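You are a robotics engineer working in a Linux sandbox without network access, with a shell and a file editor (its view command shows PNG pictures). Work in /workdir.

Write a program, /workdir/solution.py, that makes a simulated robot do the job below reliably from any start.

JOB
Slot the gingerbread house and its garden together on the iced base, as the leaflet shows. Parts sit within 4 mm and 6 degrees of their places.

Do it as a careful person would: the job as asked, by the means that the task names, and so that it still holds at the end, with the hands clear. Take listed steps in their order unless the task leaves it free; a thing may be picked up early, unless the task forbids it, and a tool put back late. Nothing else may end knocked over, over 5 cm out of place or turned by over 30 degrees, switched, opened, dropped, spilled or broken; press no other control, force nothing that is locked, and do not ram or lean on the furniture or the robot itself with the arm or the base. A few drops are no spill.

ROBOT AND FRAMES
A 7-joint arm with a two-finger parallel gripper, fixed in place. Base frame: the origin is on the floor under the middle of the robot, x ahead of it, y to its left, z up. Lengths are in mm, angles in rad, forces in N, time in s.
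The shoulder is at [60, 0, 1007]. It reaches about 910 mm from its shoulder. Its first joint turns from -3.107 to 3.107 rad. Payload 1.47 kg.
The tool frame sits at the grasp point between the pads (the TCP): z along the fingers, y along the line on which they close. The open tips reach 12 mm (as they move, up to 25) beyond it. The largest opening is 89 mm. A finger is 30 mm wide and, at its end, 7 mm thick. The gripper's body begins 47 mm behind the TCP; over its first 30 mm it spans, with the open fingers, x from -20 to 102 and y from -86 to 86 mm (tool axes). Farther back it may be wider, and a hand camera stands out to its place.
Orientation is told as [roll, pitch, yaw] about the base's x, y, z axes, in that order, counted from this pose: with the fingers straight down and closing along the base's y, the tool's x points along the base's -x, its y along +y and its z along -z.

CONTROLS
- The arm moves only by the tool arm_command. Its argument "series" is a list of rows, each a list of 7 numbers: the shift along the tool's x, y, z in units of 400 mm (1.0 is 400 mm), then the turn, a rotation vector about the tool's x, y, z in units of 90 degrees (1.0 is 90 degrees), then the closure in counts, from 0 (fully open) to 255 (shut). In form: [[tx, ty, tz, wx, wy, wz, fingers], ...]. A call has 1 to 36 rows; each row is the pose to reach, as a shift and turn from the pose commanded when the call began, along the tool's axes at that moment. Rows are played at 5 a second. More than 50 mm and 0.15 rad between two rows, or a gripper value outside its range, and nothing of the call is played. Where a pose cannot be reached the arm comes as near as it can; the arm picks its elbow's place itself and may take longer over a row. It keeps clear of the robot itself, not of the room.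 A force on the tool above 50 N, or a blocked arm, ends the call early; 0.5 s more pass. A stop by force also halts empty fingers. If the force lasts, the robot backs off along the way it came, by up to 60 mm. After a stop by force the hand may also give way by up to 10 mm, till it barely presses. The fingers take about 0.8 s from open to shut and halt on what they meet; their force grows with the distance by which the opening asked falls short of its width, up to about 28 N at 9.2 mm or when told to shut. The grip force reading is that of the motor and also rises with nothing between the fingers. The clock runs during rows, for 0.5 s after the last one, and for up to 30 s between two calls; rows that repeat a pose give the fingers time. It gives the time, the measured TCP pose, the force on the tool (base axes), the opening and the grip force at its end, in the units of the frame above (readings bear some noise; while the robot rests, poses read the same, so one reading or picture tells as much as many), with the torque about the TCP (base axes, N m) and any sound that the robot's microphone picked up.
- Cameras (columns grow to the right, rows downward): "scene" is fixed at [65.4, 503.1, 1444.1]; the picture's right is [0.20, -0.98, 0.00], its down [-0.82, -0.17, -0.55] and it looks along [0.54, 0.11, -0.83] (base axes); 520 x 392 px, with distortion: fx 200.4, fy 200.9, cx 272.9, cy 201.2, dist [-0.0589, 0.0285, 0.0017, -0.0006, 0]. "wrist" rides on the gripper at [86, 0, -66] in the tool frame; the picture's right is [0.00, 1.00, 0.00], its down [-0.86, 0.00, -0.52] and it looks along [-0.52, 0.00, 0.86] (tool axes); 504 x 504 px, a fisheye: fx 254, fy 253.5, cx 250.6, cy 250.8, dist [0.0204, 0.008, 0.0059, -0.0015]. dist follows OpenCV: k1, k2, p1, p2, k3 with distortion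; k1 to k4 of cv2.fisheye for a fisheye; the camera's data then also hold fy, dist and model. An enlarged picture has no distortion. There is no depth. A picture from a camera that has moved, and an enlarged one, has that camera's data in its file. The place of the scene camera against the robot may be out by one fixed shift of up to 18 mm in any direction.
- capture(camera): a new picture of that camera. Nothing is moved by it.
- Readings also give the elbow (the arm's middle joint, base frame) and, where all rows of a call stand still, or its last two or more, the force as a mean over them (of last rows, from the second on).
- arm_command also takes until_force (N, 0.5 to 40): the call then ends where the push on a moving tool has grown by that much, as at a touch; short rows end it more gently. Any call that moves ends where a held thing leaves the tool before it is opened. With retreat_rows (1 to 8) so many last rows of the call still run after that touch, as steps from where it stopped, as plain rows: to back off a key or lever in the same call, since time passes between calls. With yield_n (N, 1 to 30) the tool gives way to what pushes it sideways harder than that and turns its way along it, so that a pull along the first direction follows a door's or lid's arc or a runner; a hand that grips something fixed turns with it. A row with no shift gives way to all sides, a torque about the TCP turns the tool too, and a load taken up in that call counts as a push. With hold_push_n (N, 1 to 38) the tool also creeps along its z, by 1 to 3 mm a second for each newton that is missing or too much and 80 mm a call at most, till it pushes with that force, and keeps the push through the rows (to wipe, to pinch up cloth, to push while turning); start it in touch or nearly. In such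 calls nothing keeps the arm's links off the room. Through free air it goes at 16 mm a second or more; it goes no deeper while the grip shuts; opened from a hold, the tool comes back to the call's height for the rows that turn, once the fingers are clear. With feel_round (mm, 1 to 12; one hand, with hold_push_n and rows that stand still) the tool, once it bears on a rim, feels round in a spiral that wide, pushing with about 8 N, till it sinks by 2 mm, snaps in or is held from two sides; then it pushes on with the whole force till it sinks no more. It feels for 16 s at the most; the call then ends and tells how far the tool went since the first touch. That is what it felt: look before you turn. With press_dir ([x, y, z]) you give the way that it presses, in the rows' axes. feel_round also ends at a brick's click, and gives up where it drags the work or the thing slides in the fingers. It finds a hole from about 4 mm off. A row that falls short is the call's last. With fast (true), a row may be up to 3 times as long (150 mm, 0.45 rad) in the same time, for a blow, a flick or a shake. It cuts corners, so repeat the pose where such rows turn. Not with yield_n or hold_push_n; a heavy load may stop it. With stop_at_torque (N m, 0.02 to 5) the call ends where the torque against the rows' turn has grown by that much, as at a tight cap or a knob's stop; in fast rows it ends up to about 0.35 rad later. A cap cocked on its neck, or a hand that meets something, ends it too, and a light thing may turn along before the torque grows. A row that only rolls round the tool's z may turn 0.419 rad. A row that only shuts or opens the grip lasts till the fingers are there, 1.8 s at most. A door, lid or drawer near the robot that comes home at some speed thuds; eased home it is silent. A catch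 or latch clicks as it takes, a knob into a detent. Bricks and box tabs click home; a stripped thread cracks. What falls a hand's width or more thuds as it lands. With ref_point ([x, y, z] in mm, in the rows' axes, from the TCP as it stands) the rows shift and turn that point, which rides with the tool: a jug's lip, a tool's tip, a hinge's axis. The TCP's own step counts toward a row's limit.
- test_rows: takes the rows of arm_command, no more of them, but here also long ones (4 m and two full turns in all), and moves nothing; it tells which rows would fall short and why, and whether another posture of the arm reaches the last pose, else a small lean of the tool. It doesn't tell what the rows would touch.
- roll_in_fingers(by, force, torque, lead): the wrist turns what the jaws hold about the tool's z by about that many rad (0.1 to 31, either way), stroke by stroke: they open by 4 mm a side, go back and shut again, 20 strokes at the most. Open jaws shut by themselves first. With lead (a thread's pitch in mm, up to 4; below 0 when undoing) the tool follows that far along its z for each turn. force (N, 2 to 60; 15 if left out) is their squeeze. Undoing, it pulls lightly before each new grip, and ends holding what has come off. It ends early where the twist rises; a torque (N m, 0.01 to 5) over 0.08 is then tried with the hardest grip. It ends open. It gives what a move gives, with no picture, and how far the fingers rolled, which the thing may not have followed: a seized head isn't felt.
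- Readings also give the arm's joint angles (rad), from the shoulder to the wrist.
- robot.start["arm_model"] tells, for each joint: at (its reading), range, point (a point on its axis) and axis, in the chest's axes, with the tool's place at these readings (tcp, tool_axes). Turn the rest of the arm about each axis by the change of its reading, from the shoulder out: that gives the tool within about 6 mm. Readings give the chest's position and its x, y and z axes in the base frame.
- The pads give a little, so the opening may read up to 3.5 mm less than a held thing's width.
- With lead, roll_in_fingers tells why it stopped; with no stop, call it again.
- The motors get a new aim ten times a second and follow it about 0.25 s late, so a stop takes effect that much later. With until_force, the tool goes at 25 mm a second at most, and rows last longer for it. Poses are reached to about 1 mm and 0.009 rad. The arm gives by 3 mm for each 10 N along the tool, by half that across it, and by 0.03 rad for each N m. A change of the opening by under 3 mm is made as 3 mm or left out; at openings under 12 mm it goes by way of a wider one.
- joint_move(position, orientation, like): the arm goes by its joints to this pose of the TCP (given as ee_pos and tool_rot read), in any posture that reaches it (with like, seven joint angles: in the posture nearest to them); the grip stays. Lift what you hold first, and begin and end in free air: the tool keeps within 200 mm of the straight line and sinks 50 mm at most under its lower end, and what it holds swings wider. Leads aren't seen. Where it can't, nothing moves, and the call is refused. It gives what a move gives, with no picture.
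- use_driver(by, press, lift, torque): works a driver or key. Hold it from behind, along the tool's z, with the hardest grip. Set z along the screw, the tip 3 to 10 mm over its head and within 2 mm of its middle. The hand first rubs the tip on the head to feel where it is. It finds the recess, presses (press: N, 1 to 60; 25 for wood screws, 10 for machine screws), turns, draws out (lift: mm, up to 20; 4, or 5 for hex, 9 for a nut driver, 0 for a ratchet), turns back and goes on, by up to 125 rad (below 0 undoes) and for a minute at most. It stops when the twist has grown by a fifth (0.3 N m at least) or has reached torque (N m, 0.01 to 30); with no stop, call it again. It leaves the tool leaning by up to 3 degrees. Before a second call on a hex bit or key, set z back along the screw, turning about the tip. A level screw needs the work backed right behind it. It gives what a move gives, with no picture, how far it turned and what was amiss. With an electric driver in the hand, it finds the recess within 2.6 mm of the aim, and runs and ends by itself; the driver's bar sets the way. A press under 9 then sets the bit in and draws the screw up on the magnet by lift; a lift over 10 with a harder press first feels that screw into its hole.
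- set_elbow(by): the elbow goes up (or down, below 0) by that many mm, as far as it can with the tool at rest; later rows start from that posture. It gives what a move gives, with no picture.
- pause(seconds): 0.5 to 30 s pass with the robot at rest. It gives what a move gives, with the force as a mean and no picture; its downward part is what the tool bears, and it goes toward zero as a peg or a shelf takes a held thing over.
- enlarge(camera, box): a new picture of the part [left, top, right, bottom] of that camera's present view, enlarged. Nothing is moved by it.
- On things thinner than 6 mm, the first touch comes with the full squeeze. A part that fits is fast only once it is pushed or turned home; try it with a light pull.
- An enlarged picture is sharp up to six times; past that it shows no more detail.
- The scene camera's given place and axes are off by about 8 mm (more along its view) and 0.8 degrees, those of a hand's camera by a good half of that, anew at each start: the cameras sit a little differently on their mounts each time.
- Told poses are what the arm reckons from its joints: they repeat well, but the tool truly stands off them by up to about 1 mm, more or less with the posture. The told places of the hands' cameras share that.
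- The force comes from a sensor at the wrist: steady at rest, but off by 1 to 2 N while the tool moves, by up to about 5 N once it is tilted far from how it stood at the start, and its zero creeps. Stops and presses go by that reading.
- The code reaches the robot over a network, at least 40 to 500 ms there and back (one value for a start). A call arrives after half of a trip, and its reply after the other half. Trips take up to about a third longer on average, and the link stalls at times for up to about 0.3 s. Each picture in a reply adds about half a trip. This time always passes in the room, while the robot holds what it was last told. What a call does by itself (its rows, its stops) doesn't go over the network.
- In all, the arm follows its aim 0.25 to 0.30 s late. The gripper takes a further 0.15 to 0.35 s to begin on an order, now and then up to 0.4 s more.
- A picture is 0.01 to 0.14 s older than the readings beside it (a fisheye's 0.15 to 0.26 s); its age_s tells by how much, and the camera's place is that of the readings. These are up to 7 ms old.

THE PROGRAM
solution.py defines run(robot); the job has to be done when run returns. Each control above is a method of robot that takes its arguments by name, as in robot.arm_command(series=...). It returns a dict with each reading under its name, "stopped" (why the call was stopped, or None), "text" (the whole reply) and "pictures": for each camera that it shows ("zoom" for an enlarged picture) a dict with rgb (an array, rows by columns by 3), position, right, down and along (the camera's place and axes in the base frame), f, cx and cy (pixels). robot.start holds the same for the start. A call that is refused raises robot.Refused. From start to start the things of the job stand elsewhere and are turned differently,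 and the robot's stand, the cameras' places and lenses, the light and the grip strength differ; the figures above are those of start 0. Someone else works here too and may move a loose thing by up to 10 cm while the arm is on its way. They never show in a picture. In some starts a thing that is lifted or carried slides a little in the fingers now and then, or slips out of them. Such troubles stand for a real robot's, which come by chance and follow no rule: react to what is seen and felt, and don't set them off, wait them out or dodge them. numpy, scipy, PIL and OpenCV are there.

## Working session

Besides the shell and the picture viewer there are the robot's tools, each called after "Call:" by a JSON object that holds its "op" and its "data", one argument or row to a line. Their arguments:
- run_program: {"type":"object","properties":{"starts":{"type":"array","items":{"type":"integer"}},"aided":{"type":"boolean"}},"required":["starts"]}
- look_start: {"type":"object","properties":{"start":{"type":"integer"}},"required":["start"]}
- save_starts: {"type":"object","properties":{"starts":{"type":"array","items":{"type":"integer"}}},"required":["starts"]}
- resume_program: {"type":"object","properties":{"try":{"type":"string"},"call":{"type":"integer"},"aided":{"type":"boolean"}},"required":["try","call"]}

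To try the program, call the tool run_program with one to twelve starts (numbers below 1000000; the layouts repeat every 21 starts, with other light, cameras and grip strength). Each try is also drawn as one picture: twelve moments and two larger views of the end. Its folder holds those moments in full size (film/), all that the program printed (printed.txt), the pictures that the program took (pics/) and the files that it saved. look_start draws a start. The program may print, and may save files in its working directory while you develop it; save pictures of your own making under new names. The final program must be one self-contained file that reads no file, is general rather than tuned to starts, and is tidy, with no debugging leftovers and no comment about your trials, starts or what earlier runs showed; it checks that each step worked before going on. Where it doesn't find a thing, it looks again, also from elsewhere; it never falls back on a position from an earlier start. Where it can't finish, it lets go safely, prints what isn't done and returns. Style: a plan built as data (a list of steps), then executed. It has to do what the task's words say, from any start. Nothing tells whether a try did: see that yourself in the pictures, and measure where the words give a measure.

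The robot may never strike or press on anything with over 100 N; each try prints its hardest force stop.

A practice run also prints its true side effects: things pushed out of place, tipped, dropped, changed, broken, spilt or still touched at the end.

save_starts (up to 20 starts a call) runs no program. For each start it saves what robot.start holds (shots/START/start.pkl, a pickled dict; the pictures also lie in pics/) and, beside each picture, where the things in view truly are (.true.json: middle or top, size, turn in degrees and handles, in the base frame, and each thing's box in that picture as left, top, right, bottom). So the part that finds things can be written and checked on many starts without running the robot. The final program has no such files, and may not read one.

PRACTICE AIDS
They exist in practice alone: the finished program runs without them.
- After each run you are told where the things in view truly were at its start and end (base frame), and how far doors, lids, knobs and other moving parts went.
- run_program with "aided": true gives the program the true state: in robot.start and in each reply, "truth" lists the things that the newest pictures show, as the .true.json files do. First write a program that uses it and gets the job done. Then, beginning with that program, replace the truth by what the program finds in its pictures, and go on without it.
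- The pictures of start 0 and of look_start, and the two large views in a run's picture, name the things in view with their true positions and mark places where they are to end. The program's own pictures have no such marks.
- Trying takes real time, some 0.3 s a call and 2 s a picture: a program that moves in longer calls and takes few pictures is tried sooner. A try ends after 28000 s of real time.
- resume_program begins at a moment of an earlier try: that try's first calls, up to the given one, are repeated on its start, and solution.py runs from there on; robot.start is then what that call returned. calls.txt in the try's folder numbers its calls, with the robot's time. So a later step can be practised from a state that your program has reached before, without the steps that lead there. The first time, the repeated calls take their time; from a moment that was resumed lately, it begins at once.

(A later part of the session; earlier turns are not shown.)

```bash
cd /workdir; cat src/30_views.py src/40_fit.py src/45_search.py
```

```text
# ---------------------------------------------------------------------------------------------
# Pictures
# ---------------------------------------------------------------------------------------------

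def likeness(colour, pixels):
    """How much white-balanced pixels, with white near 1, look like one of the kit's colours."""
    top, bottom = pixels.max(-1), pixels.min(-1)
    red, green, blue = np.moveaxis(pixels, -1, 0)
    hue = np.arctan2(np.sqrt(3) * (green - blue), 2 * red - green - blue) / DEG
    strength = (top - bottom) / (top + 0.05)

    def tinted(low, high, least, soft=5):
        return ramp(hue, low - soft, low) * ramp(-hue, -high - soft, -high) * ramp(strength, 0.6 * least, least)

    if colour == BROWN:
        return tinted(13, 36, 0.33)
    if colour == ORANGE:
        return tinted(20, 45, 0.5)
    if colour == RED:
        return tinted(-14, 6, 0.4)
    if colour == LIGHT_GREEN:
        return tinted(72, 108, 0.35, 8)
    if colour == DARK_GREEN:
        return tinted(120, 160, 0.45, 8)
    if colour == MINT:
        return tinted(115, 165, 0.13, 12) * ramp(-strength, -0.55, -0.42) * ramp(top, 0.2, 0.35)
    if colour == CHOCOLATE:
        return ramp(-top, -0.5, -0.35)
    return ramp(-strength, -0.2, -0.1) * ramp(top, 0.35, 0.55)


class Camera(Frame):
    """Where a camera sits, and the gains that take out its colour cast."""

    def __init__(self, local):
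        super().__init__(local)
        self.gains = np.ones(3)


def told_pose(picture):
    axes = np.c_[picture["right"], picture["down"], picture["along"]]
    return pose(Rotation.from_matrix(axes).as_matrix(), picture["position"])


class View:
    """A picture, with the camera that took it, what carried that camera, and the hand as it was."""

    def __init__(self, picture, camera, carrier, hand_body):
        self.picture, self.camera, self.carrier, self.hand = picture, camera, carrier, hand_body
        self.height, self.width = picture["rgb"].shape[:2]
        self.focus = np.array([picture["f"], picture.get("fy", picture["f"])])
        self.middle = np.array([picture["cx"], picture["cy"]])
        self.balance()

    def balance(self):
        pixels = self.picture["rgb"] * self.camera.gains
        self.pixels = (pixels / max(np.percentile(pixels.min(-1), 85), 110)).astype(np.float32)

    @property
    def pose(self):
        return self.carrier.pose @ self.camera.local

    def project(self, points):
        x, y, z = np.moveaxis(carry(inverse(self.pose), points), -1, 0)
        model, k = self.picture.get("model"), self.picture.get("dist")
        if model == "fisheye":
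            radius = np.hypot(x, y) + 1e-9
            angle = np.arctan2(radius, z)
            bent = angle * np.polyval([k[3], k[2], k[1], k[0], 1], np.minimum(angle, 1.5) ** 2) / radius
            a, b = x * bent, y * bent
        else:
            a, b = x / np.maximum(z, 1e-3), y / np.maximum(z, 1e-3)
        if model == "radial":
            square = np.minimum(a * a + b * b, 9)
            bent = np.maximum(np.polyval([k[4], k[1], k[0], 1], square), 0.8)
            a, b = (a * bent + 2 * k[2] * a * b + k[3] * (square + 2 * a * a),
                    b * bent + 2 * k[3] * a * b + k[2] * (square + 2 * b * b))
        return np.stack([a, b], -1) * self.focus + self.middle

    def shows(self, places, border=2.0):
        inside = ((places > border) & (places < np.array([self.width, self.height]) - 1 - border)).all(-1)
        if self.picture.get("model") == "fisheye":
            inside &= np.linalg.norm(places - self.middle, axis=-1) < 275
        return inside

    def sample(self, places, image=None):
        places = np.clip(places, -10, 1000).astype(np.float32)
        return cv2.remap(self.pixels if image is None else image, places[..., 0], places[..., 1],
                         cv2.INTER_LINEAR, borderMode=cv2.BORDER_REPLICATE)

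    def cover(self, bodies, margin=0.0):
        """The pixels that the bodies may cover."""
        mask = np.zeros((self.height, self.width), np.uint8)
        eye = inverse(self.pose)
        for body in bodies:
            for solid in body.shape.solids:
                points = carry(body.pose, solid.edges.points)
                seen = carry(eye, points)
                points = points[unit(seen)[:, 2] > 0.15]
                if len(points) > 2:
                    hull = cv2.convexHull(np.clip(self.project(points), -5000, 5000).astype(np.int32))
                    width = np.clip(2 * margin * self.focus[0] / np.linalg.norm(seen, axis=1).mean(), 1, 80)
                    cv2.fillConvexPoly(mask, hull, 1)
                    cv2.polylines(mask, [hull], True, 1, int(width))
        return mask

    def trace(self, points, bodies):
        """How far the rays to the points go, and the colour of what they meet."""
        origin = self.pose[:3, 3]
        rays = unit(points - origin)
        depth, colour = np.full(len(rays), np.inf), np.full(len(rays), -1)
        for body in list(bodies) + [self.hand]:
            T = body.pose
            for solid in body.shape.solids:
                hit = solid.hit(carry(inverse(T), origin), rays @ T[:3, :3], 1.5 if body is self.hand else 0)
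                colour[hit < depth] = solid.colour
                depth = np.minimum(depth, hit)
        return depth, colour


# ---------------------------------------------------------------------------------------------
# Measuring poses by fitting outlines to pictures
# ---------------------------------------------------------------------------------------------

def freedom(shifts, degrees):
    """How far a frame may be off, along and about its own axes."""
    return np.r_[np.broadcast_to(shifts, 3), np.broadcast_to(degrees, 3) * DEG] + 1e-6


class Outline:
    """The part of a body's outline that a view should show, and where the picture has it.

    A bright ground eats into an outline and a dark one adds to it: it has grown by that many mm.
    """

    def __init__(self, view, body, scenery, growth):
        self.view, self.body, self.growth = view, body, growth
        T, edges, eye = body.pose, body.shape.edges, view.pose[:3, 3]
        rays = unit(edges.points - carry(inverse(T), eye))
        left, right = (edges.left * rays).sum(1), (edges.right * rays).sum(1)
        across = np.cross(edges.tangents, rays)
        keep = (left * right < 0) & (np.linalg.norm(across, axis=1) > 0.25) & (edges.colours != PLAIN)
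        keep &= view.shows(view.project(carry(T, edges.points)), 6)
        outward = unit(across * np.sign((across * (edges.left + edges.right)).sum(1))[:, None])[keep]
        points, colours = edges.points[keep], edges.colours[keep]
        distance = np.linalg.norm(carry(T, points) - eye, axis=1)
        depth, behind = view.trace(carry(T, points + 0.8 * outward), scenery)
        clear = (depth > distance - 1) & ((behind != colours) | (colours == WHITE))
        depth, _ = view.trace(carry(T, points - 0.8 * outward), [b for b in scenery if b is not body])
        clear &= depth > distance - 1
        self.points, self.outward, self.colours = points[clear], outward[clear], colours[clear]
        self.tangents = edges.tangents[keep][clear]
        self.places = self.normals = self.scales = self.weights = None

    def search(self, reach):
        """Looks for each edge point in the picture, up to reach mm to either side."""
        view, T, points = self.view, self.body.pose, self.points + self.growth * self.outward
        places = view.project(carry(T, points))
        along = unit(view.project(carry(T, points + 0.1 * self.tangents)) - places)
        normals = along[:, ::-1] * (1, -1)
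        scales = ((view.project(carry(T, points + 0.1 * self.outward)) - places) * normals).sum(1) / 0.1
        normals, scales = normals * np.sign(scales)[:, None], np.abs(scales)
        span = np.clip(reach * scales, 1.5, 70)
        offsets = np.arange(-np.ceil(span.max()) - 6, np.ceil(span.max()) + 6.1, 0.5)
        line = places[:, None] + offsets[:, None] * normals[:, None]
        profile = sum(view.sample(line + k * along[:, None]) for k in (-1, 0, 1)) / 3
        slope = np.linalg.norm(gaussian_filter1d(profile, 1.6, axis=1, order=1), axis=2)
        like = np.zeros(slope.shape)
        for colour in np.unique(self.colours):
            like[self.colours == colour] = likeness(colour, profile[self.colours == colour])
        brightness = profile.min(2)
        inner = np.where((offsets < 0) & (offsets > -span[:, None] - 6), brightness, 0).max(1, keepdims=True)
        like *= np.where(self.colours[:, None] == WHITE, ramp(brightness / (inner + 0.01), 0.65, 0.85), 1)
        like = uniform_filter1d(like, 4, axis=1)
        peak = (slope >= np.roll(slope, 1, 1)) & (slope > np.roll(slope, -1, 1))
        border = np.maximum(np.roll(like, 5, 1) * (1 - np.roll(like, -6, 1)), self.body.shape.gloss)
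        score = peak * ramp(slope, 0.008, 0.05) * border
        score *= (np.abs(offsets) <= span[:, None]) * view.shows(line, 3)
        best = np.argmax(score * (1 - 0.6 * (offsets / span[:, None]) ** 2), 1).clip(1, len(offsets) - 2)
        rows = np.arange(len(best))
        before, at, after = (slope[rows, best + k] for k in (-1, 0, 1))
        found = offsets[best] + 0.25 * np.clip((before - after) / (before - 2 * at + after - 1e-9), -1, 1)
        self.places, self.normals, self.scales = places + found[:, None] * normals, normals, scales + 1e-6
        self.weights = ramp(score[rows, best], 0.08, 0.5)

    def misses(self):
        """By how many pixels each edge point misses, and how that changes as the point shifts."""
        points = carry(self.body.pose, self.points + self.growth * self.outward)
        places = self.view.project(points + np.r_[np.zeros((1, 3)), 0.01 * np.eye(3)][:, None])
        offsets = ((places - self.places) * self.normals).sum(2)
        return points, offsets[0], (offsets[1:] - offsets[0]).T / 0.01

    def matched(self):
        return self.weights * (np.abs(self.misses()[1]) < 0.6 + 0.45 * self.scales)


class Fit:
    """Moves the free frames till the bodies' outlines lie on the edges in the views.

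    An edge has no say in a shift that hardly moves it, such as a shift along a plate seen edge on.
    """

    FAINT, GROWTH = 0.12, 0.15

    def __init__(self, views, bodies, free, scenery, reach, priors=None):
        self.free, self.before = free, {frame: frame.local for frame in free}
        self.priors = self.before | (priors or {})
        self.outlines, self.information = [], None
        reaches = [reach * 0.55 ** k for k in range(8) if reach * 0.55 ** k > 0.8] + [0.7, 0.7]
        for k, reach in enumerate(reaches):
            if k % 2 == 0:
                growths = {(outline.view, outline.body): outline.growth for outline in self.outlines}
                outlines = [Outline(*pair, scenery, growths.get(pair, 0)) for pair in product(views, bodies)]
                self.outlines = [outline for outline in outlines if len(outline.points) > 3]
            for outline in self.outlines:
                outline.search(reach)
            for tolerance in (0.6, 0.3, 0.2, 0.15):
                self.improve(reach * tolerance)

    def improve(self, tolerance):
        frames, growths = list(self.free), [outline.growth for outline in self.outlines]
        stiffness = np.concatenate([self.free[frame] for frame in frames] + [[self.GROWTH] * len(growths)]) ** -2
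        information = np.diag(stiffness)
        pull = stiffness * np.concatenate([between(self.priors[frame], frame.local) for frame in frames] + [growths])
        for outline, which in zip(self.outlines, np.eye(len(growths))):
            points, misses, slopes = outline.misses()
            rates = np.zeros((len(points), len(frames), 6))
            for k, frame in enumerate(frames):
                view = outline.view
                sign = outline.body.rides_on(frame) - (view.carrier.rides_on(frame) or frame is view.camera)
                if sign:
                    T = view.pose if frame is view.camera else frame.pose
                    own = slopes @ T[:3, :3]
                    own *= np.abs(unit(own)) > self.FAINT
                    rates[:, k] = sign * np.c_[own, np.cross(carry(inverse(T), points), own)]
            rates = np.c_[rates.reshape(len(points), -1), np.outer(outline.scales, which)]
            weights = outline.weights / (1 + (misses / (0.3 + tolerance * outline.scales)) ** 2) ** 2
            weights = weights / (0.7 + 0.2 * outline.scales) ** 2
            information += rates.T @ (weights[:, None] * rates)
            pull += rates.T @ (weights * misses)
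        steps, grown = np.split(np.linalg.solve(information, -pull), [6 * len(frames)])
        for frame, step in zip(frames, steps.reshape(-1, 6)):
            frame.local = frame.local @ twist(step)
        for outline, step in zip(self.outlines, grown):
            outline.growth = np.clip(outline.growth + step, -0.7, 0.4)
        self.information = information

    def undo(self, frames=None):
        for frame in self.free if frames is None else frames:
            frame.local = self.before[frame]

    def support(self, body, view=None):
        """How many of the body's edge points were found in their place, and what share that is."""
        matches = [outline.matched() for outline in self.outlines
                   if outline.body is body and view in (None, outline.view)]
        matches = np.concatenate(matches + [[0]])
        return matches.sum(), matches.mean() / body.shape.clarity

    def finds(self, body):
        found, share = self.support(body)
        return found >= 15 and share >= 0.4

    def spread(self, frame):
        """How far off the frame may still be."""
        k = 6 * list(self.free).index(frame)
        return np.sqrt(np.diag(np.linalg.inv(self.information))[k:k + 6])


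# ---------------------------------------------------------------------------------------------
# Finding things from afar by their colours
# ---------------------------------------------------------------------------------------------

TABLE_HEIGHT = 740.0
CELL = 4.0
MAP = np.stack(np.meshgrid(np.arange(-350, 1150, CELL), np.arange(-900, 1100, CELL), indexing="ij"), -1)


def plane(height):
    return np.concatenate([MAP, np.full(MAP.shape[:2] + (1,), height)], -1)


def marks(colour, weight, points, height=0.0, frame=np.eye(4)):
    """Points of a thing, counted from the table, that should show a colour (or not, by the weight)."""
    points = np.array(points, float)
    if points.shape[1] == 2:
        points = np.c_[points, np.zeros(len(points))]
    return [(colour, weight / len(points), point) for point in carry(shift(z=height) @ frame, points)]


def both_sides(points):
    return list(points) + [(-point[0], *point[1:]) for point in points if point[0]]


BASE_BLANKS = both_sides([(0, 40), (20, 25), (20, 55), (80, 20), (80, 70), (115, 15), (65, -30), (65, -60),
                          (20, -80), (0, 97), (120, -68)]) + [(112, 70)]
BASE_MARKS = (marks(INK, 1.6, both_sides([(45, y) for y in (-8, 20, 40, 60, 88)] + [(0, 0), (25, 0), (0, 80), (25, 80)]
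                                         + [(x, -94) for x in (52, 78, 104)] + [(102, -35), (92, -35), (102, -45)]
                                         + [(0, -32 - 21 * k) for k in range(4)]) + [(-112, 70)], BOARD)
              + marks(INK, -1.6, BASE_BLANKS, BOARD) + marks(WHITE, 0.3, BASE_BLANKS, BOARD))
RACK_BLANKS = both_sides(list(product((20, 66, 110), (-30, -90, -150, -210))) + [(60, -240), (115, -240)])
RACK_MARKS = (marks(INK, 1.6, both_sides(list(product((20, 66, 112), (0, -60)))
                                         + [(34, -120), (100, -120), (45, -180), (87, -180), (0, -235)]), BOARD)
              + marks(INK, -1.6, RACK_BLANKS, BOARD) + marks(WHITE, 0.3, RACK_BLANKS, BOARD))
FULL_RACK_MARKS = (marks(BROWN, 0.3, both_sides([(x, y, 60) for x in (40, 66, 92) for y in (0, -60)]), 0)
                   + marks(BROWN, 0.15, both_sides([(x, -180, 35) for x in (45, 66, 87)]))
                   + marks(DARK_GREEN, 0.3, [(x + dx, -120, 35) for x in (-100, -34) for dx in (-10, 10)])
                   + marks(LIGHT_GREEN, 0.3, [(x + dx, -120, 35) for x in (100, 34) for dx in (-10, 10)])
                   + marks(WHITE, 0.1, both_sides([(0, -180), (60, -240), (115, -240), (120, -200)]), BOARD))
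TRAY_MARKS = (marks(MINT, 0.6, both_sides([(125, y) for y in (70, 0, -80, -150, -205)] + [(0, 70), (0, 0), (60, -205)]),
                    BOARD)
              + marks(MINT, -0.6, both_sides([(150, y) for y in (60, -70, -200)] + [(90, 98), (90, -234)]), BOARD))
FULL_TRAY_MARKS = (TRAY_MARKS + marks(MINT, -0.4, both_sides(list(product((30, 98), (-48, 0, 48)))), BOARD)
                   + marks(BROWN, 0.4, both_sides(list(product((64,), (-54, -24, 24, 54)))), BOARD + THICK))
LEAFLET_BLANKS = [(-100, 65), (-95, 35), (25, 65), (55, 45), (185, 50), (185, 20), (175, 285), (-165, 248), (190, 240),
                  (125, 235), (-105, 145), (-50, 145), (30, 20)]
LEAFLET_MARKS = (marks(INK, 1.6, [(x, 287) for x in range(-185, 100, 40)]
                       + [(-78, 232), (0, 228), (83, 232), (181, 205), (-152, 145), (-78, 112), (7, 145), (88, 145),
                          (173, 150), (-155, 55), (-30, 68), (-35, 55), (108, 62), (132, 62)], frame=LEANING)
                 + marks(INK, -1.6, LEAFLET_BLANKS, frame=LEANING) + marks(WHITE, 0.3, LEAFLET_BLANKS, frame=LEANING))


def colour_map(view, colour, height, ink_width):
    """How much each cell of a level plane shows a colour, and whether it is in view."""
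    places = view.project(plane(height))
    pixels = view.sample(places)
    if colour == INK:
        brightness = pixels.min(-1)
        paper = cv2.morphologyEx(brightness, cv2.MORPH_CLOSE, np.ones((int(ink_width / CELL),) * 2))
        like = (1 - brightness / (paper + 0.02)) * ramp(paper, 0.35, 0.55)
    else:
        like = likeness(colour, pixels)
    seen = view.shows(places) & (view.sample(places, view.cover([view.hand], 2)) == 0)
    return np.float32([like * seen, seen])


def vote(views, pattern, table, ink_width=24.0, blur=3.0, near=None):
    """The spot on the table, anywhere or near a pose, where a pattern of marks fits the views best, and how well."""
    maps, rim, best = {}, 85, (-np.inf, None)
    for colour, z in {(colour, round(point[2] / 10) * 10) for colour, _, point in pattern}:
        like, seen = sum(colour_map(view, colour, table + z, ink_width) for view in views)
        maps[colour, z] = np.pad(cv2.GaussianBlur(like / np.maximum(seen, 1), None, blur / CELL), rim)
    rows, columns = MAP.shape[:2]
    yaws, beyond = np.arange(0, 360, 3) * DEG, np.zeros((rows, columns), bool)
    if near is not None:
        yaws, beyond = bearing(near[:, 0]) + np.arange(-30, 31, 2) * DEG, np.linalg.norm(MAP - near[:2, 3], axis=2) > 160
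    for yaw in yaws:
        score = -np.float32(beyond)
        cells = np.round(carry(turn(Z, yaw), [point for _, _, point in pattern])[:, :2] / CELL).astype(int) + rim
        for (colour, weight, point), (i, j) in zip(pattern, cells):
            score += np.float32(weight) * maps[colour, round(point[2] / 10) * 10][i:i + rows, j:j + columns]
        if score.max() > best[0]:
            best = score.max(), spot(*MAP[np.unravel_index(score.argmax(), score.shape)], table, yaw)
    return best


def corners_and_curves(view, hidden, height):
    """How much each cell of a level plane shows edges that run in several directions, and whether it is in view."""
    places = view.project(plane(height))
    seen = cv2.erode(np.uint8(view.shows(places, 8) & (view.sample(places, hidden) == 0)), np.ones((3, 3)))
    slopes = np.array(np.gradient(np.log(view.sample(places) + 0.15), axis=(0, 1)))
    along, across = slopes * (seen / np.maximum(np.sqrt((slopes ** 2).sum((0, 3))) / 0.35, 1))[..., None]
    a, b, c, seen = (cv2.GaussianBlur(np.float32(image), None, 14 / CELL) for image in
                     ((along * along).sum(2), (along * across).sum(2), (across * across).sum(2), seen))
    return np.array([np.sqrt(np.maximum((a + c) / 2 - np.hypot((a - c) / 2, b), 0)), seen])


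@lru_cache(maxsize=None)
def skin_of(shape):
    """Points spread over the skin of a shape, with their normals and colours."""
    points = np.random.default_rng(0).uniform(shape.low - 1, shape.high + 1, (60000, 3))
    points = points[np.abs(shape.distance(points)) < 0.4][:160]
    nearest = np.argmin([solid.distance(points, 3) + 0.3 * (solid.colour == PLAIN) for solid in shape.solids], 0)
    colours = np.array([solid.colour for solid in shape.solids])[nearest]
    slopes = [shape.distance(points + step) - shape.distance(points - step) for step in 0.6 * np.eye(3)]
    return np.float32(points), np.float32(unit(np.stack(slopes, -1))), np.minimum(colours, WHITE)


class Sheet:
    """What a view shows round a point: a lost part's colours, where nothing known explains them, and borders."""

    CELL, HALF = 1.5, 110

    def __init__(self, view, shape, near, known):
        eye = view.pose[:3, 3]
        sight, self.distance = unit(near - eye), np.linalg.norm(near - eye)
        right = unit(np.cross(sight, view.pose[:3, 1]))
        self.frame, self.shape = pose(np.c_[right, np.cross(sight, right), sight], eye), shape
        steps = np.arange(-self.HALF, self.HALF + 1) * self.CELL
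        points = carry(self.frame, np.stack(np.meshgrid(steps, steps, self.distance, indexing="ij"), -1)[:, :, 0])
        places = view.project(points)
        depth, expected = (column.reshape(len(steps), -1) for column in view.trace(points.reshape(-1, 3), known))
        seen = view.shows(places, 6) & (view.sample(places, view.cover([view.hand], 2)) == 0)
        seen[[0, -1]] = seen[:, [0, -1]] = False
        self.depth = np.float32(minimum_filter(depth * (unit(points - eye) @ sight), 3) + 3)
        pixels = view.sample(places, cv2.GaussianBlur(view.pixels, None, 1))
        self.evidence = np.zeros((WHITE + 1,) + seen.shape, np.float32)
        for colour in set(skin_of(shape)[2]) - {WHITE}:
            like = minimum_filter(maximum_filter(likeness(colour, pixels), 5), 3)
            like -= grey_opening(np.maximum(like, ~seen), int(2 * shape.radius / self.CELL))
            explained = maximum_filter(np.isin(expected, (colour, PLAIN)), 3)
            self.evidence[colour] = np.clip(2 * like - 1, shape.gloss - 1, np.where(explained, 0.15, 1)) * seen
        slopes = np.array(np.gradient(np.log(pixels + 0.1), axis=(0, 1)))
        strength = np.sqrt((slopes ** 2).sum((0, 3))) + 1e-6
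        square = np.linalg.norm(np.tensordot(circle(1, count=16)[:8], slopes, 1), axis=3) / strength
        borders = np.float32(ramp(strength, 0.03, 0.3) * square ** 6 * seen)
        self.borders = borders - uniform_filter(borders, (1, 9, 9))

    def cells(self, points):
        """Where points in the sheet's frame are seen, and whether they are in the open."""
        cells = points[..., :2] * (self.distance / self.CELL / np.maximum(points[..., 2:], 1)) + (self.HALF + 0.5)
        i, j = np.moveaxis(cells.astype(int).clip(0, 2 * self.HALF), -1, 0)
        return i, j, points[..., 2] < self.depth[i, j]

    def speaks_for(self, points):
        i, j, clear = self.cells(carry(inverse(self.frame), points))
        return self.evidence[list(set(skin_of(self.shape)[2]) - {WHITE})].max(0)[i, j] * clear

    def agreement(self, poses):
        """How well the part, at each of the poses, shows its colours and has borders along its outline."""
        points, normals, colours = skin_of(self.shape)
        poses = np.float32(inverse(self.frame) @ poses)
        points, normals = carry_many(poses, points), normals @ poses[:, :3, :3].transpose(0, 2, 1)
        facing = -(normals @ np.float32(unit(points[:, 0]))[..., None])[..., 0]
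        sectors = np.round(np.arctan2(normals[..., 1], normals[..., 0]) * (8 / np.pi)).astype(int) % 8
        i, j, clear = self.cells(points)
        return (clear * (self.evidence[colours, i, j] * np.maximum(facing, 0)
                         + 2 * self.borders[sectors, i, j] * np.maximum(1 - 3 * np.abs(facing), 0))).mean(1)


def likely_poses(sheets, kind, near, relief):
    """The poses of a part that best explain the sheets: some at rest on level ground, and some turned any way.

    The relief holds the height of the ground in each cell of the map.
    """
    rng, shape, count = np.random.default_rng(0), kind.shape, 20000
    middle, skin = shift(*shape.centre), skin_of(shape)[0]
    cloud = rng.uniform((*near[:2] - 150, relief.min()), (*near[:2] + 150, relief.min() + 150), (10 * count, 3))
    says = np.array([sheet.speaks_for(cloud) for sheet in sheets], float)
    coloured = np.exp(2.5 * says.sum(0)) * (says.max(0) > 0) + 1e-9
    close = np.exp(-np.sum((cloud - near) ** 2, 1) / 25 ** 2)
    seeds = rng.choice(cloud, count, p=0.75 * coloured / coloured.sum() + 0.25 * close / close.sum())
    level = rng.choice([turn(Z, yaw * DEG) @ stood(shape, rest) for yaw in range(0, 360, 5) for rest in kind.rests], count)
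    askew = np.tile(np.eye(4), (count, 1, 1))
    askew[:, :3, :3] = Rotation.from_quat(rng.normal(size=(count, 4))).as_matrix()

    def ground(points):
        cells = np.round((points[..., :2] - MAP[0, 0]) / CELL).astype(int).clip(0, np.array(relief.shape) - 1)
        return relief[cells[..., 0], cells[..., 1]]

    def scores(poses):
        if len(poses) > 400:
            return np.concatenate([scores(batch) for batch in np.array_split(poses, len(poses) // 400 + 1)])
        points = carry_many(poses, skin[::4] - shape.centre)
        heights = points[..., 2] - ground(points)
        return (sum(sheet.agreement(poses @ inverse(middle)) for sheet in sheets)
                - 2 * np.mean(heights < -3, 1) - 0.15 * ramp(heights.min(1), 6, 15))

    found = []
    for poses, free, wanted in ((level, np.array([1, 1, 0, 0, 0, 1]), 4), (askew, np.ones(6), 5)):
        touching = carry_many(poses, rng.choice(skin, (count, 1)))[:, 0]
        poses[:, :3, 3] += (seeds - touching) * free[:3]
        poses = poses @ middle
        poses[:, 2, 3] += ground(poses[:, :3, 3]) * (1 - free[2])
        poses = poses[np.argsort(-scores(poses))[:200]]
        for size in np.geomspace(1, 0.1, 14):
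            steps = rng.normal(size=(len(poses), 24, 6)) * free * size * freedom(0.15 * shape.radius, 14)
            steps[:, 0] = 0
            tries = poses[:, None].repeat(24, 1)
            tries[..., :3, :3] = (Rotation.from_rotvec(steps[..., 3:].reshape(-1, 3)).as_matrix().reshape(-1, 24, 3, 3)
                                  @ tries[..., :3, :3])
            tries[..., :3, 3] += steps[..., :3]
            poses = tries[np.arange(len(poses)), scores(tries.reshape(-1, 4, 4)).reshape(-1, 24).argmax(1)]
        best = []
        for T in poses[np.argsort(-scores(poses))] @ inverse(middle):
            outline = carry(T, shape.points[::10])
            if all(shape.distance(carry(inverse(other), outline), 20).max() > 0.15 * shape.radius for other in best):
                best.append(T)
            if len(best) == wanted:
                break
        found += best
    return found


def grey_gains(pixels):
    """The gains that make the bright, pale ones among these pixels grey."""
    pixels = pixels.reshape(-1, 3).astype(float)
    pale = pixels[(pixels.max(1) < 250) & (np.ptp(pixels, axis=1) < 0.3 * pixels.max(1))]
    if len(pale) < 20:
        return np.ones(3)
    bright = pale[pale.sum(1) >= np.percentile(pale.sum(1), 70)]
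    colour = np.median(bright / bright.mean(1, keepdims=True), axis=0)
    return colour.mean() / colour
```

```bash
cd /workdir; cat src/50_arm.py src/60_plan.py
```

```text
# ---------------------------------------------------------------------------------------------
# The arm
# ---------------------------------------------------------------------------------------------

FINGERS_DOWN = pose(np.diag([-1.0, 1.0, -1.0]))


class Trouble(Exception):
    """A step didn't go as planned."""


class Kinematics:
    """Forward and inverse kinematics, for many postures at once."""

    def __init__(self, start):
        model = start["arm_model"]
        chest = pose(np.array(start["chest axes"]).T, start["chest position"])
        self.zero = np.array(model["at"])
        self.low, self.high = np.array(model["range"]).T + [[0.15], [-0.15]]
        self.low[0], self.high[0] = -2.3, 2.3
        self.points = carry(chest, model["point"])
        self.axes = unit(np.array(model["axis"]) @ chest[:3, :3].T)
        self.tool = pose(Rotation.from_matrix(chest[:3, :3] @ np.array(model["tool_axes"]).T).as_matrix(),
                         carry(chest, model["tcp"]))

    def forward(self, joints):
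        turns = Rotation.from_rotvec((self.axes * (joints - self.zero)[..., None]).reshape(-1, 3))
        turns = turns.as_matrix().reshape(-1, 7, 3, 3)
        R, t = np.tile(np.eye(3), (len(joints), 1, 1)), np.zeros((len(joints), 3))
        points, axes = [], []
        for k in range(7):
            points.append(R @ self.points[k] + t)
            axes.append(R @ self.axes[k])
            R = R @ turns[:, k]
            t = points[-1] - R @ self.points[k]
        return R @ self.tool[:3, 3] + t, R @ self.tool[:3, :3], np.stack(points, 1), np.stack(axes, 1)

    def solve(self, poses, joints):
        """Postures for the poses, found from the given ones, and by how much each misses."""
        for k in range(30):
            tcp, axes_of_tool, points, axes = self.forward(joints)
            turns = Rotation.from_matrix(poses[:, :3, :3] @ axes_of_tool.transpose(0, 2, 1)).as_rotvec()
            error = np.concatenate([poses[:, :3, 3] - tcp, 200 * turns], 1)
            miss = np.linalg.norm(error, axis=1)
            loose = ((joints > self.low) & (joints < self.high)) | (k % 4 == 0)
            J = np.concatenate([np.cross(axes, tcp[:, None] - points), 200 * axes], 2)
            J *= (loose * (1, 1, 0.3, 1, 1, 1, 1))[..., None]
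            damped = J.transpose(0, 2, 1) @ J + (20 + 5 * miss)[:, None, None] * np.eye(6)
            step = (J @ np.linalg.solve(damped, error[..., None]))[..., 0] * (1, 1, 0.3, 1, 1, 1, 1)
            step *= np.minimum(1, 0.6 / (np.abs(step).max(1, keepdims=True) + 1e-9))
            joints = np.clip(joints + step, self.low, self.high)
        return joints, miss

    def outward(self, point):
        return unit((point - self.points[1]) * (1, 1, 0))

    def swivel(self, joints):
        """How far the elbow is swung away from its highest place."""
        shoulder, elbow, wrist = self.forward(joints[None])[2][0, 1::2]
        upright, arm = (unit(np.cross(wrist - shoulder, v)) for v in (Z, elbow - shoulder))
        return np.arccos(np.clip(upright @ arm, -1, 1))

    def stretch(self, poses):
        """How far the wrist has to be from the shoulder, at least, for each pose."""
        wrist = carry(inverse(self.tool), self.points[5])
        shoulder = ((self.points[1] - poses[..., :3, 3])[..., None, :] @ poses[..., :3, :3])[..., 0, :]
        return np.hypot(np.linalg.norm(shoulder[..., :2], axis=-1) - np.hypot(*wrist[:2]), shoulder[..., 2] - wrist[2])

    def strain(self, poses):
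        """What it costs to reach that far: infinite where out of reach."""
        stretch = self.stretch(poses)
        return np.where(stretch < 642, 4 * ramp(stretch, 610, 645) ** 2, np.inf)

    def postures(self, poses):
        """The elbow-up posture for each pose, and how awkward it is: infinite where out of reach."""
        poses = np.reshape(poses, (-1, 4, 4))
        seeds = np.tile([0, 0.3, 0, 1.6, 0, 1.2, 0], (len(poses), 3, 1))
        seeds[..., 0] = bearing(self.outward(poses[:, :3, 3]).T)[:, None]
        seeds[..., 6] = (-2.1, 0, 2.1)
        joints, miss = self.solve(poses.repeat(3, 0), seeds.reshape(-1, 7))
        awkward = (2 * ramp(np.abs(joints[:, 6]), 2.5, 2.9) + 3 * ramp(-joints[:, 5], -0.6, -0.2)
                   + 4 * (joints[:, 5] < 0.15) + 2 * ramp(np.abs(joints[:, 4]), 1.0, 2.0) + joints[:, 2] ** 2)
        awkward = np.where(miss < 2, awkward, np.inf).reshape(-1, 3) + self.strain(poses)[:, None]
        return joints.reshape(-1, 3, 7)[np.arange(len(poses)), awkward.argmin(1)], awkward.min(1)


def tool_turn(yaw, lean=0.0, towards=0.0):
    """The tool with its camera side to the bearing yaw and its fingers leaning towards another."""
    return turn((np.sin(towards), -np.cos(towards), 0), lean) @ turn(Z, yaw + np.pi) @ FINGERS_DOWN


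def yaw_and_lean(T):
    """Splits the tool's turn into a yaw and a lean that follows it, as a rotation vector."""
    lean = unit(np.cross(-Z, T[:3, 2])) * np.arccos(np.clip(-T[2, 2], -1, 1))
    return bearing((turn(lean, -1) @ T)[:3, 0]), lean


def steps_through(poses, step, swing):
    """The poses after the first, filled in and thinned out to even steps of at most that size."""
    moves = np.array([between(A, B) for A, B in zip(poses, poses[1:])])
    sizes = np.maximum(np.linalg.norm(moves[:, :3], axis=1) / step, np.linalg.norm(moves[:, 3:], axis=1) / swing)
    ends = np.cumsum(sizes + 1e-9)
    steps = []
    for along in np.linspace(0, ends[-1], int(np.ceil(ends[-1])) + 1)[1:]:
        k = min(np.searchsorted(ends, along), len(ends) - 1)
        steps.append(poses[k] @ twist(moves[k] * (1 - (ends[k] - along) / (sizes[k] + 1e-9))))
    return steps


class Arm:
    """Commands the robot and keeps its latest readings.

    Rows count from the pose last commanded, about which the readings scatter. That pose, the aim,
    is reckoned from the rows sent and from the mean of the readings since the last long move. The
    hand camera's pictures tell the tool's pose a little differently, and all poses go by them.
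    """

    def __init__(self, robot):
        self.robot, self.kinematics, self.tool = robot, Kinematics(robot.start), Frame(np.eye(4))
        self.offset = np.eye(4)
        self.take(robot.start)
        self.closure = self.counts(self.opening)

    @property
    def pose(self):
        return self.tool.local

    def take(self, reply, aim=None):
        angles, position = reply["tool_rot"], reply["ee_pos"]
        self.reading = pose(Rotation.from_euler("xyz", angles).as_matrix(), position) @ FINGERS_DOWN
        self.tool.local = self.reading @ self.offset
        self.wrench = np.array([reply["ft_force"], 1000 * np.array(reply["ft_torque"])])
        self.joints, self.opening = np.array(reply["joint angles"]), reply["gripper_width"]
        self.stopped, self.grip_force = reply.get("stopped"), reply["grip_force"]
        if aim is None or self.stopped or apart(aim, self.aim)[0] > 20 or apart(aim, self.pose)[0] > 2:
            self.aim, self.readings = self.pose, 1
        else:
            self.readings = min(self.readings + 1, 4)
            self.aim = aim @ twist(between(aim, self.pose) / self.readings)

    def sighted(self, T):
        """Takes up the tool's pose as a picture tells it."""
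        offset = inverse(self.reading) @ T
        self.aim, self.offset, self.tool.local = self.aim @ inverse(self.offset) @ offset, offset, T

    @staticmethod
    def counts(opening):
        return int(np.interp(opening, [0, 22.4, 30, 47.3, 88.8], [255, 190, 170, 120, 0]))

    def send(self, poses, **options):
        """One call with a row for each pose. Tells whether nothing stopped it."""
        scale = np.r_[[400] * 3, [np.pi / 2] * 3]
        rows = [(between(self.aim, T) / scale).tolist() + [self.closure] for T in poses]
        self.take(self.robot.arm_command(series=rows, **options), poses[-1])
        return not self.stopped

    def follow(self, poses, step=36.0, swing=0.12, **options):
        """Goes through the poses and comes to rest. Tells whether it got to the last one."""
        poses = list(poses)
        while poses:
            poses = steps_through([self.aim] + poses, step, swing)
            far = [apart(self.aim, T)[1] > 2.6 or apart(self.aim, T)[0] > 395 for T in poses[:34]] + [True]
            rows, poses = poses[:far.index(True)], poses[far.index(True):]
            if not self.send(rows + rows[-1:] * (0 if poses else 2), **options):
                return False
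            if apart(self.pose, rows[-1])[0] > 8:
                return False
        return True

    def settle(self, T, away):
        """Goes to a pose close by. The arm ignores tiny steps, so it comes to it from a little way off."""
        aside = shift(*(2.5 * away)) @ T @ turn(T[:3, :3].T @ away, 1.25 * DEG)
        return self.send(steps_through([self.aim, aside], 8, 0.05) + [aside, T, T, T])

    def fingers(self, opening):
        self.closure = self.counts(opening)
        aim, readings = self.aim, self.readings
        if self.send([aim]):
            self.aim, self.readings = aim, readings

    def holds(self, width):
        """Tells whether the fingers press on something of about that width."""
        return self.grip_force > 1 and max(3, width - 4.5) < self.opening < width + 2.5 and "left" not in str(self.stopped)

    def raise_elbow(self):
        with suppress(self.robot.Refused):
            self.take(self.robot.set_elbow(by=300))

    def is_tangled(self):
        return self.joints[5] < 0.1 or np.abs(self.joints[[0, 4]]).max() > 2.45

    def jump(self, T, joints):
        """Goes to the pose by the joints. Tells whether it got there."""
        angles = Rotation.from_matrix((T @ FINGERS_DOWN)[:3, :3]).as_euler("xyz")
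        try:
            self.take(self.robot.joint_move(position=T[:3, 3].tolist(), orientation=angles.tolist(),
                                            like=joints.tolist()))
        except self.robot.Refused:
            return False
        return apart(self.pose, T)[0] < 5

    def sweep(self, start, goal, windings):
        """Poses round the robot from the start to the goal, with whole turns added to the tool's yaw."""
        centre = self.kinematics.points[1] * (1, 1, 0)
        ends = []
        for T in (start, goal):
            x, y, z = T[:3, 3] - centre
            yaw, lean = yaw_and_lean(T)
            ends.append([np.hypot(x, y), np.arctan2(y, x), z, yaw, *lean])
        ends[1][3] = ends[0][3] + wrap(ends[1][3] - ends[0][3]) + 2 * np.pi * windings
        return [spot(*(centre + (radius * np.cos(angle), radius * np.sin(angle), z))) @ turn(lean, 1) @ tool_turn(yaw)
                for radius, angle, z, yaw, *lean in np.linspace(*ends, 25)]

    def windings(self, goal, joints):
        """The whole turns to add to the tool's yaw, so that the wrist ends as in that posture."""
        tcp, axes, _, _ = self.kinematics.forward(np.linspace(self.joints, joints, 30))
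        yaws = np.unwrap([yaw_and_lean(pose(R, p))[0] for R, p in zip(axes, tcp)])
        return round((yaws[-1] - yaws[0] - wrap(yaw_and_lean(goal)[0] - yaw_and_lean(self.pose)[0])) / (2 * np.pi))


# ---------------------------------------------------------------------------------------------
# The plan
# ---------------------------------------------------------------------------------------------

# A pinch: the point between the pads, the line on which they close, the width, and what it costs.
# One that skims takes a part that lies flat, with the pads' corners just over the ground.
Pinch = namedtuple("Pinch", "point axis width cost skims", defaults=(0, False))
Step = namedtuple("Step", "kind label place entry board stock")

AS_IS = (np.eye(4),)
EITHER_WAY = (np.eye(4), turn(Z, np.pi))
ON_A_FACE = (UPRIGHT, UPRIGHT.T)
ON_AN_END = (turn(Y, np.pi / 2), turn(Y, -np.pi / 2))
FIRMLY = 8.0


def flips(group, point):
    """The turns of a symmetry group about a point."""
    return np.array([shift(*point) @ pose(R) @ shift(*-point) for R in Rotation.create_group(group).as_matrix()])


def rocked(axis, degrees):
    """A part's move as it tips in its slot."""
    return shift(z=DEPTH / 2) @ turn(axis, degrees * DEG) @ shift(z=-DEPTH / 2)


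class Kind:
    """What is alike in the parts of one kind.

    rests: how it may be turned where it lies on level ground
    stances: how it may be turned where it is stood in a spare slot, to be gripped anew
    squeeze: how far past its width the fingers are told to close, for gingerbread dents
    window: by how much it may miss its place, along its x and y, and still go in
    slack, wobble: how far it can shift, and turn about its axes, where it stands in stock
    sway: by how many degrees it may be tilted when it hasn't gone in right
    lean: by how many degrees its own weight tips it to its +x, till the hole stops it
    lookalikes: the moves after which it looks much as before
    """

    def __init__(self, shape, symmetries, pinches, rests=ON_A_FACE, stances=(), squeeze=4.6, window=(0.8, 0.5),
                 slack=2, wobble=(4, 0.05, 2), sway=4, lean=0, lookalikes=None):
        self.shape, self.symmetries, self.pinches = shape, symmetries, pinches
        self.rests, self.stances, self.squeeze, self.window = rests, stances, squeeze, window
        self.settles = rocked(Y, lean)
        self.lookalikes = flips("D2", shape.centre) if lookalikes is None else lookalikes
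        self.play, self.misfit = freedom((slack, slack, 0.05), wobble), freedom(2, (sway, sway, 4))


class Place(Frame):
    """Where a part is set, along z. The stance is its pose there.

    entry: how far over the place it first meets what takes it, or 0 where it is just set down
    """

    def __init__(self, T, board, entry, window=(2, 2), stance=np.eye(4)):
        self.put(T, board)
        self.entry, self.window, self.stance = entry, np.array(window), stance

    def goal(self, offset=(0, 0), level=0.0):
        return self.pose @ shift(*offset, level) @ self.stance


class Part(Body):
    """A part of the kit, with the step that puts it in its place."""

    def __init__(self, step, local, parent=None):
        super().__init__(step.label, step.kind.shape, local, parent)
        self.kind, self.step, self.puts, self.rounds = step.kind, step, 0, 0

    @property
    def middle(self):
        return carry(self.pose, self.shape.centre)

    def error(self, base):
        """How far the part's middle is from its place, and by what angle it is turned from it."""
        middle, place = shift(*self.shape.centre), base.pose @ self.step.place @ self.kind.settles
        return min((apart(place @ T @ middle, self.pose @ middle) for T in self.kind.symmetries),
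                   key=lambda error: error[1])

    def level_side(self):
        """The way that is up if the part is all but level, as it may lie on the ground; else None."""
        up = max((self.pose[:3, :3] @ rest[2, :3] for rest in self.kind.rests), key=lambda up: up[2])
        return up if up[2] > np.cos(4 * DEG) else None


class Hold(Frame):
    """Where a part is pinched: y across the pads, and z towards what is up at the part's goal."""

    def __init__(self, tool, part, transfer, origin):
        up = unit((transfer.place.goal() @ transfer.grip)[2, :3] * (1, 0, 1))
        tip = fingertip(transfer.width)
        pads = np.array(list(product(range(-15, 16), [transfer.width / 2], tip - np.arange(20))))
        gaps = part.shape.distance(carry(transfer.grip, pads), 20)
        super().__init__(pose(np.c_[np.cross(Y, up), Y, up], pads[gaps < gaps.min() + 1].mean(0) * (1, 0, 1)), tool)
        self.first, self.width, self.origin, self.place = self.local, transfer.width, origin, transfer.place
        self.flat = transfer.width < THICK + 3 and abs(transfer.grip[1, 1]) > 0.9
        self.lay_level, self.measured, self.felt = part.level_side() is not None, False, False
        self.skims = self.lay_level and part.kind.rests is ON_A_FACE
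        part.local, part.parent = inverse(transfer.grip @ self.local), self

    def play(self, slid):
        """How far the part may be off in the fingers.

        The pads keep a flat one parallel. It may have been taken off centre, and later a touch may turn it.
        """
        if not self.flat:
            return freedom((0.4 if self.skims else 1.5, 0.4, 0.02), 1.5 if self.measured else 0.7)
        if slid:
            return freedom((2, 0.4, 0.5 if self.felt else 4), (0.15, 2, 0.15))
        along, deep, turned = (0.1, 0.1, 1.5) if self.measured else (1.5, 0.5, 0.2)
        return freedom((along, 0.4, deep), (0.15, turned, 0.15))

    def likeliest(self):
        return self.first @ twist(between(self.first, self.local) * (self.flat, 0, 1, 0, self.flat, 0))

    def let_out(self, depth):
        """Takes in that the part reaches that much farther down than it seemed to."""
        self.local, self.felt = self.first @ shift(z=between(self.first, self.local)[2] - depth), True


def by_faces(shape, width=THICK, pitch=5):
    """Pinches across the faces of a flat part."""
    points = np.array(list(product(np.arange(-60, 61, pitch), [0], np.arange(2, 108, 3))), float)
    return [Pinch(point, Y, width) for point in points[shape.distance(points, 9) < 8]]


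def by_edges(width, xs, zs, degrees=0, cost=3):
    """Pinches across the edges of a flat part, on a line that slopes down to its +x by that angle."""
    return [Pinch(np.array([x, 0.0, z]), turn(Y, degrees * DEG)[:3, 0], width, cost, True) for x, z in product(xs, zs)]


def round_about(heights, width, angles=range(0, 180, 15), cost=0):
    """Pinches across the z axis of a round part."""
    return [Pinch(Z * z, turn(Z, angle * DEG)[:3, 0], width, cost) for z in heights for angle in angles]


TREE_TIPS = by_edges(54, [0], [12]) + by_edges(45.4, [0], [31]) + by_edges(34.8, [0], [49])
GABLE_TABS = by_edges(13, [39.1], [83.4], 40) + by_edges(13, [-39.1], [83.4], -40)

WALLS = Kind(WALL, EITHER_WAY, by_faces(WALL) + by_edges(62, (-50, -25, 0, 25, 50), [31], 90), stances=ON_AN_END)
DOORS = Kind(DOOR, EITHER_WAY, by_faces(DOOR) + by_edges(30, [0], (15, 25, 31)), stances=AS_IS, squeeze=FIRMLY)
GABLES = Kind(GABLE, EITHER_WAY, by_faces(GABLE) + GABLE_TABS)
SNOWMEN = Kind(SNOWMAN, AS_IS, round_about([38], 22.6, range(-30, 31, 15)) + round_about([16.5], 30),
               AS_IS + (turn(X, 98 * DEG),), squeeze=FIRMLY, window=(0.65, 0.65), wobble=0.3)
ROOFS = Kind(ROOF, EITHER_WAY, round_about([13], 18, [0]) + round_about([13], 18, range(15, 180, 15), 9), AS_IS,
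             squeeze=4, window=(2, 0.8), wobble=(0.05, 0.05, 4), lookalikes=flips("D2", THICK / 2 * Z))
CHIMNEYS = Kind(CHIMNEY, EITHER_WAY, round_about([30], 31.2, [0]) + round_about([30], 27.2, [90]),
                AS_IS + ON_A_FACE + ON_AN_END + (turn(X, np.pi),), squeeze=4, window=(2, 2), wobble=(0.05, 0.05, 4),
                sway=0.3, lookalikes=flips("O", CHIMNEY.centre))
DARK_TREES = Kind(DARK_TREE, EITHER_WAY, by_faces(DARK_TREE) + TREE_TIPS, stances=AS_IS)
LIGHT_TREES = Kind(LIGHT_TREE, EITHER_WAY, by_faces(LIGHT_TREE) + TREE_TIPS, stances=AS_IS)
CANES = Kind(CANE, AS_IS, by_faces(CANE, 8) + by_edges(8, [0], (24, 28, 32, 35, 38)), squeeze=FIRMLY,
             window=(0.45, 0.45), slack=0.5, wobble=(1.5, 0.5, 10), lean=5.5,
             lookalikes=np.concatenate([shift(z=z) @ flips("D12", 26 * Z) for z in (-8, 0, 8)]))
FENCES = Kind(FENCE, EITHER_WAY, by_faces(FENCE) + by_edges(70, [0], (15, 26)) + by_edges(36.4, (-28, 0, 28), [18.2], 90),
              stances=ON_AN_END)


def in_slot(x, y, degrees=0):
    return spot(x, y, -DEPTH, degrees * DEG)


def in_stock(x, y):
    return shift(x, y, -STOCK_DEPTH)


def in_hole(x, y):
    return in_stock(x, y) @ turn(Y, 2 * DEG)


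def on_slope(side):
    return shift(35.8 * side, 40, 69.8) @ turn(Y, SLOPE * side)


# The leaflet's steps. Places are in the base's frame, the entry is how far over its place a part
# first meets what takes it, and the stock is where the kit holds the part.
PLAN = [
    Step(WALLS, "left side wall", in_slot(-45, 40, 90), DEPTH, "rack", in_stock(66, -60)),
    Step(WALLS, "right side wall", in_slot(45, 40, 90), DEPTH, "rack", in_stock(-66, -60)),
    Step(DOORS, "door", in_slot(0, -12), DEPTH, "rack", in_stock(0, -235)),
    Step(GABLES, "back gable", in_slot(0, 80), 62, "rack", in_stock(66, 0)),
    Step(GABLES, "front gable", in_slot(0, 0), 62, "rack", in_stock(-66, 0)),
    Step(SNOWMEN, "snowman", in_slot(-112, 70), DEPTH, None, None),
    Step(ROOFS, "left roof panel", on_slope(-1), 11, "tray", shift(-64)),
    Step(ROOFS, "right roof panel", on_slope(1), 11, "tray", shift(64)),
    Step(CHIMNEYS, "chimney", shift(0, 40, 96.9), 0, "tray", shift(0, -177)),
    Step(DARK_TREES, "left dark tree half", in_slot(-102, -35), DEPTH, "rack", in_stock(-34, -120)),
    Step(DARK_TREES, "right dark tree half", in_slot(102, -35), DEPTH, "rack", in_stock(-100, -120)),
    Step(LIGHT_TREES, "left light tree half", in_slot(-102, -35, 90), 66, "rack", in_stock(34, -120)),
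    Step(LIGHT_TREES, "right light tree half", in_slot(102, -35, 90), 66, "rack", in_stock(100, -120)),
    Step(CANES, "left candy cane", in_slot(-34, -58, 180), DEPTH, "tray", in_hole(-95.7, -113)),
    Step(CANES, "right candy cane", in_slot(34, -58), DEPTH, "tray", in_hole(-35.7, -113)),
    Step(FENCES, "left fence", in_slot(-78, -94), DEPTH, "rack", in_stock(66, -180)),
    Step(FENCES, "right fence", in_slot(78, -94), DEPTH, "rack", in_stock(-66, -180)),
]

SPARE_SLOTS = [step.place for step in PLAN if step.kind is FENCES]
```

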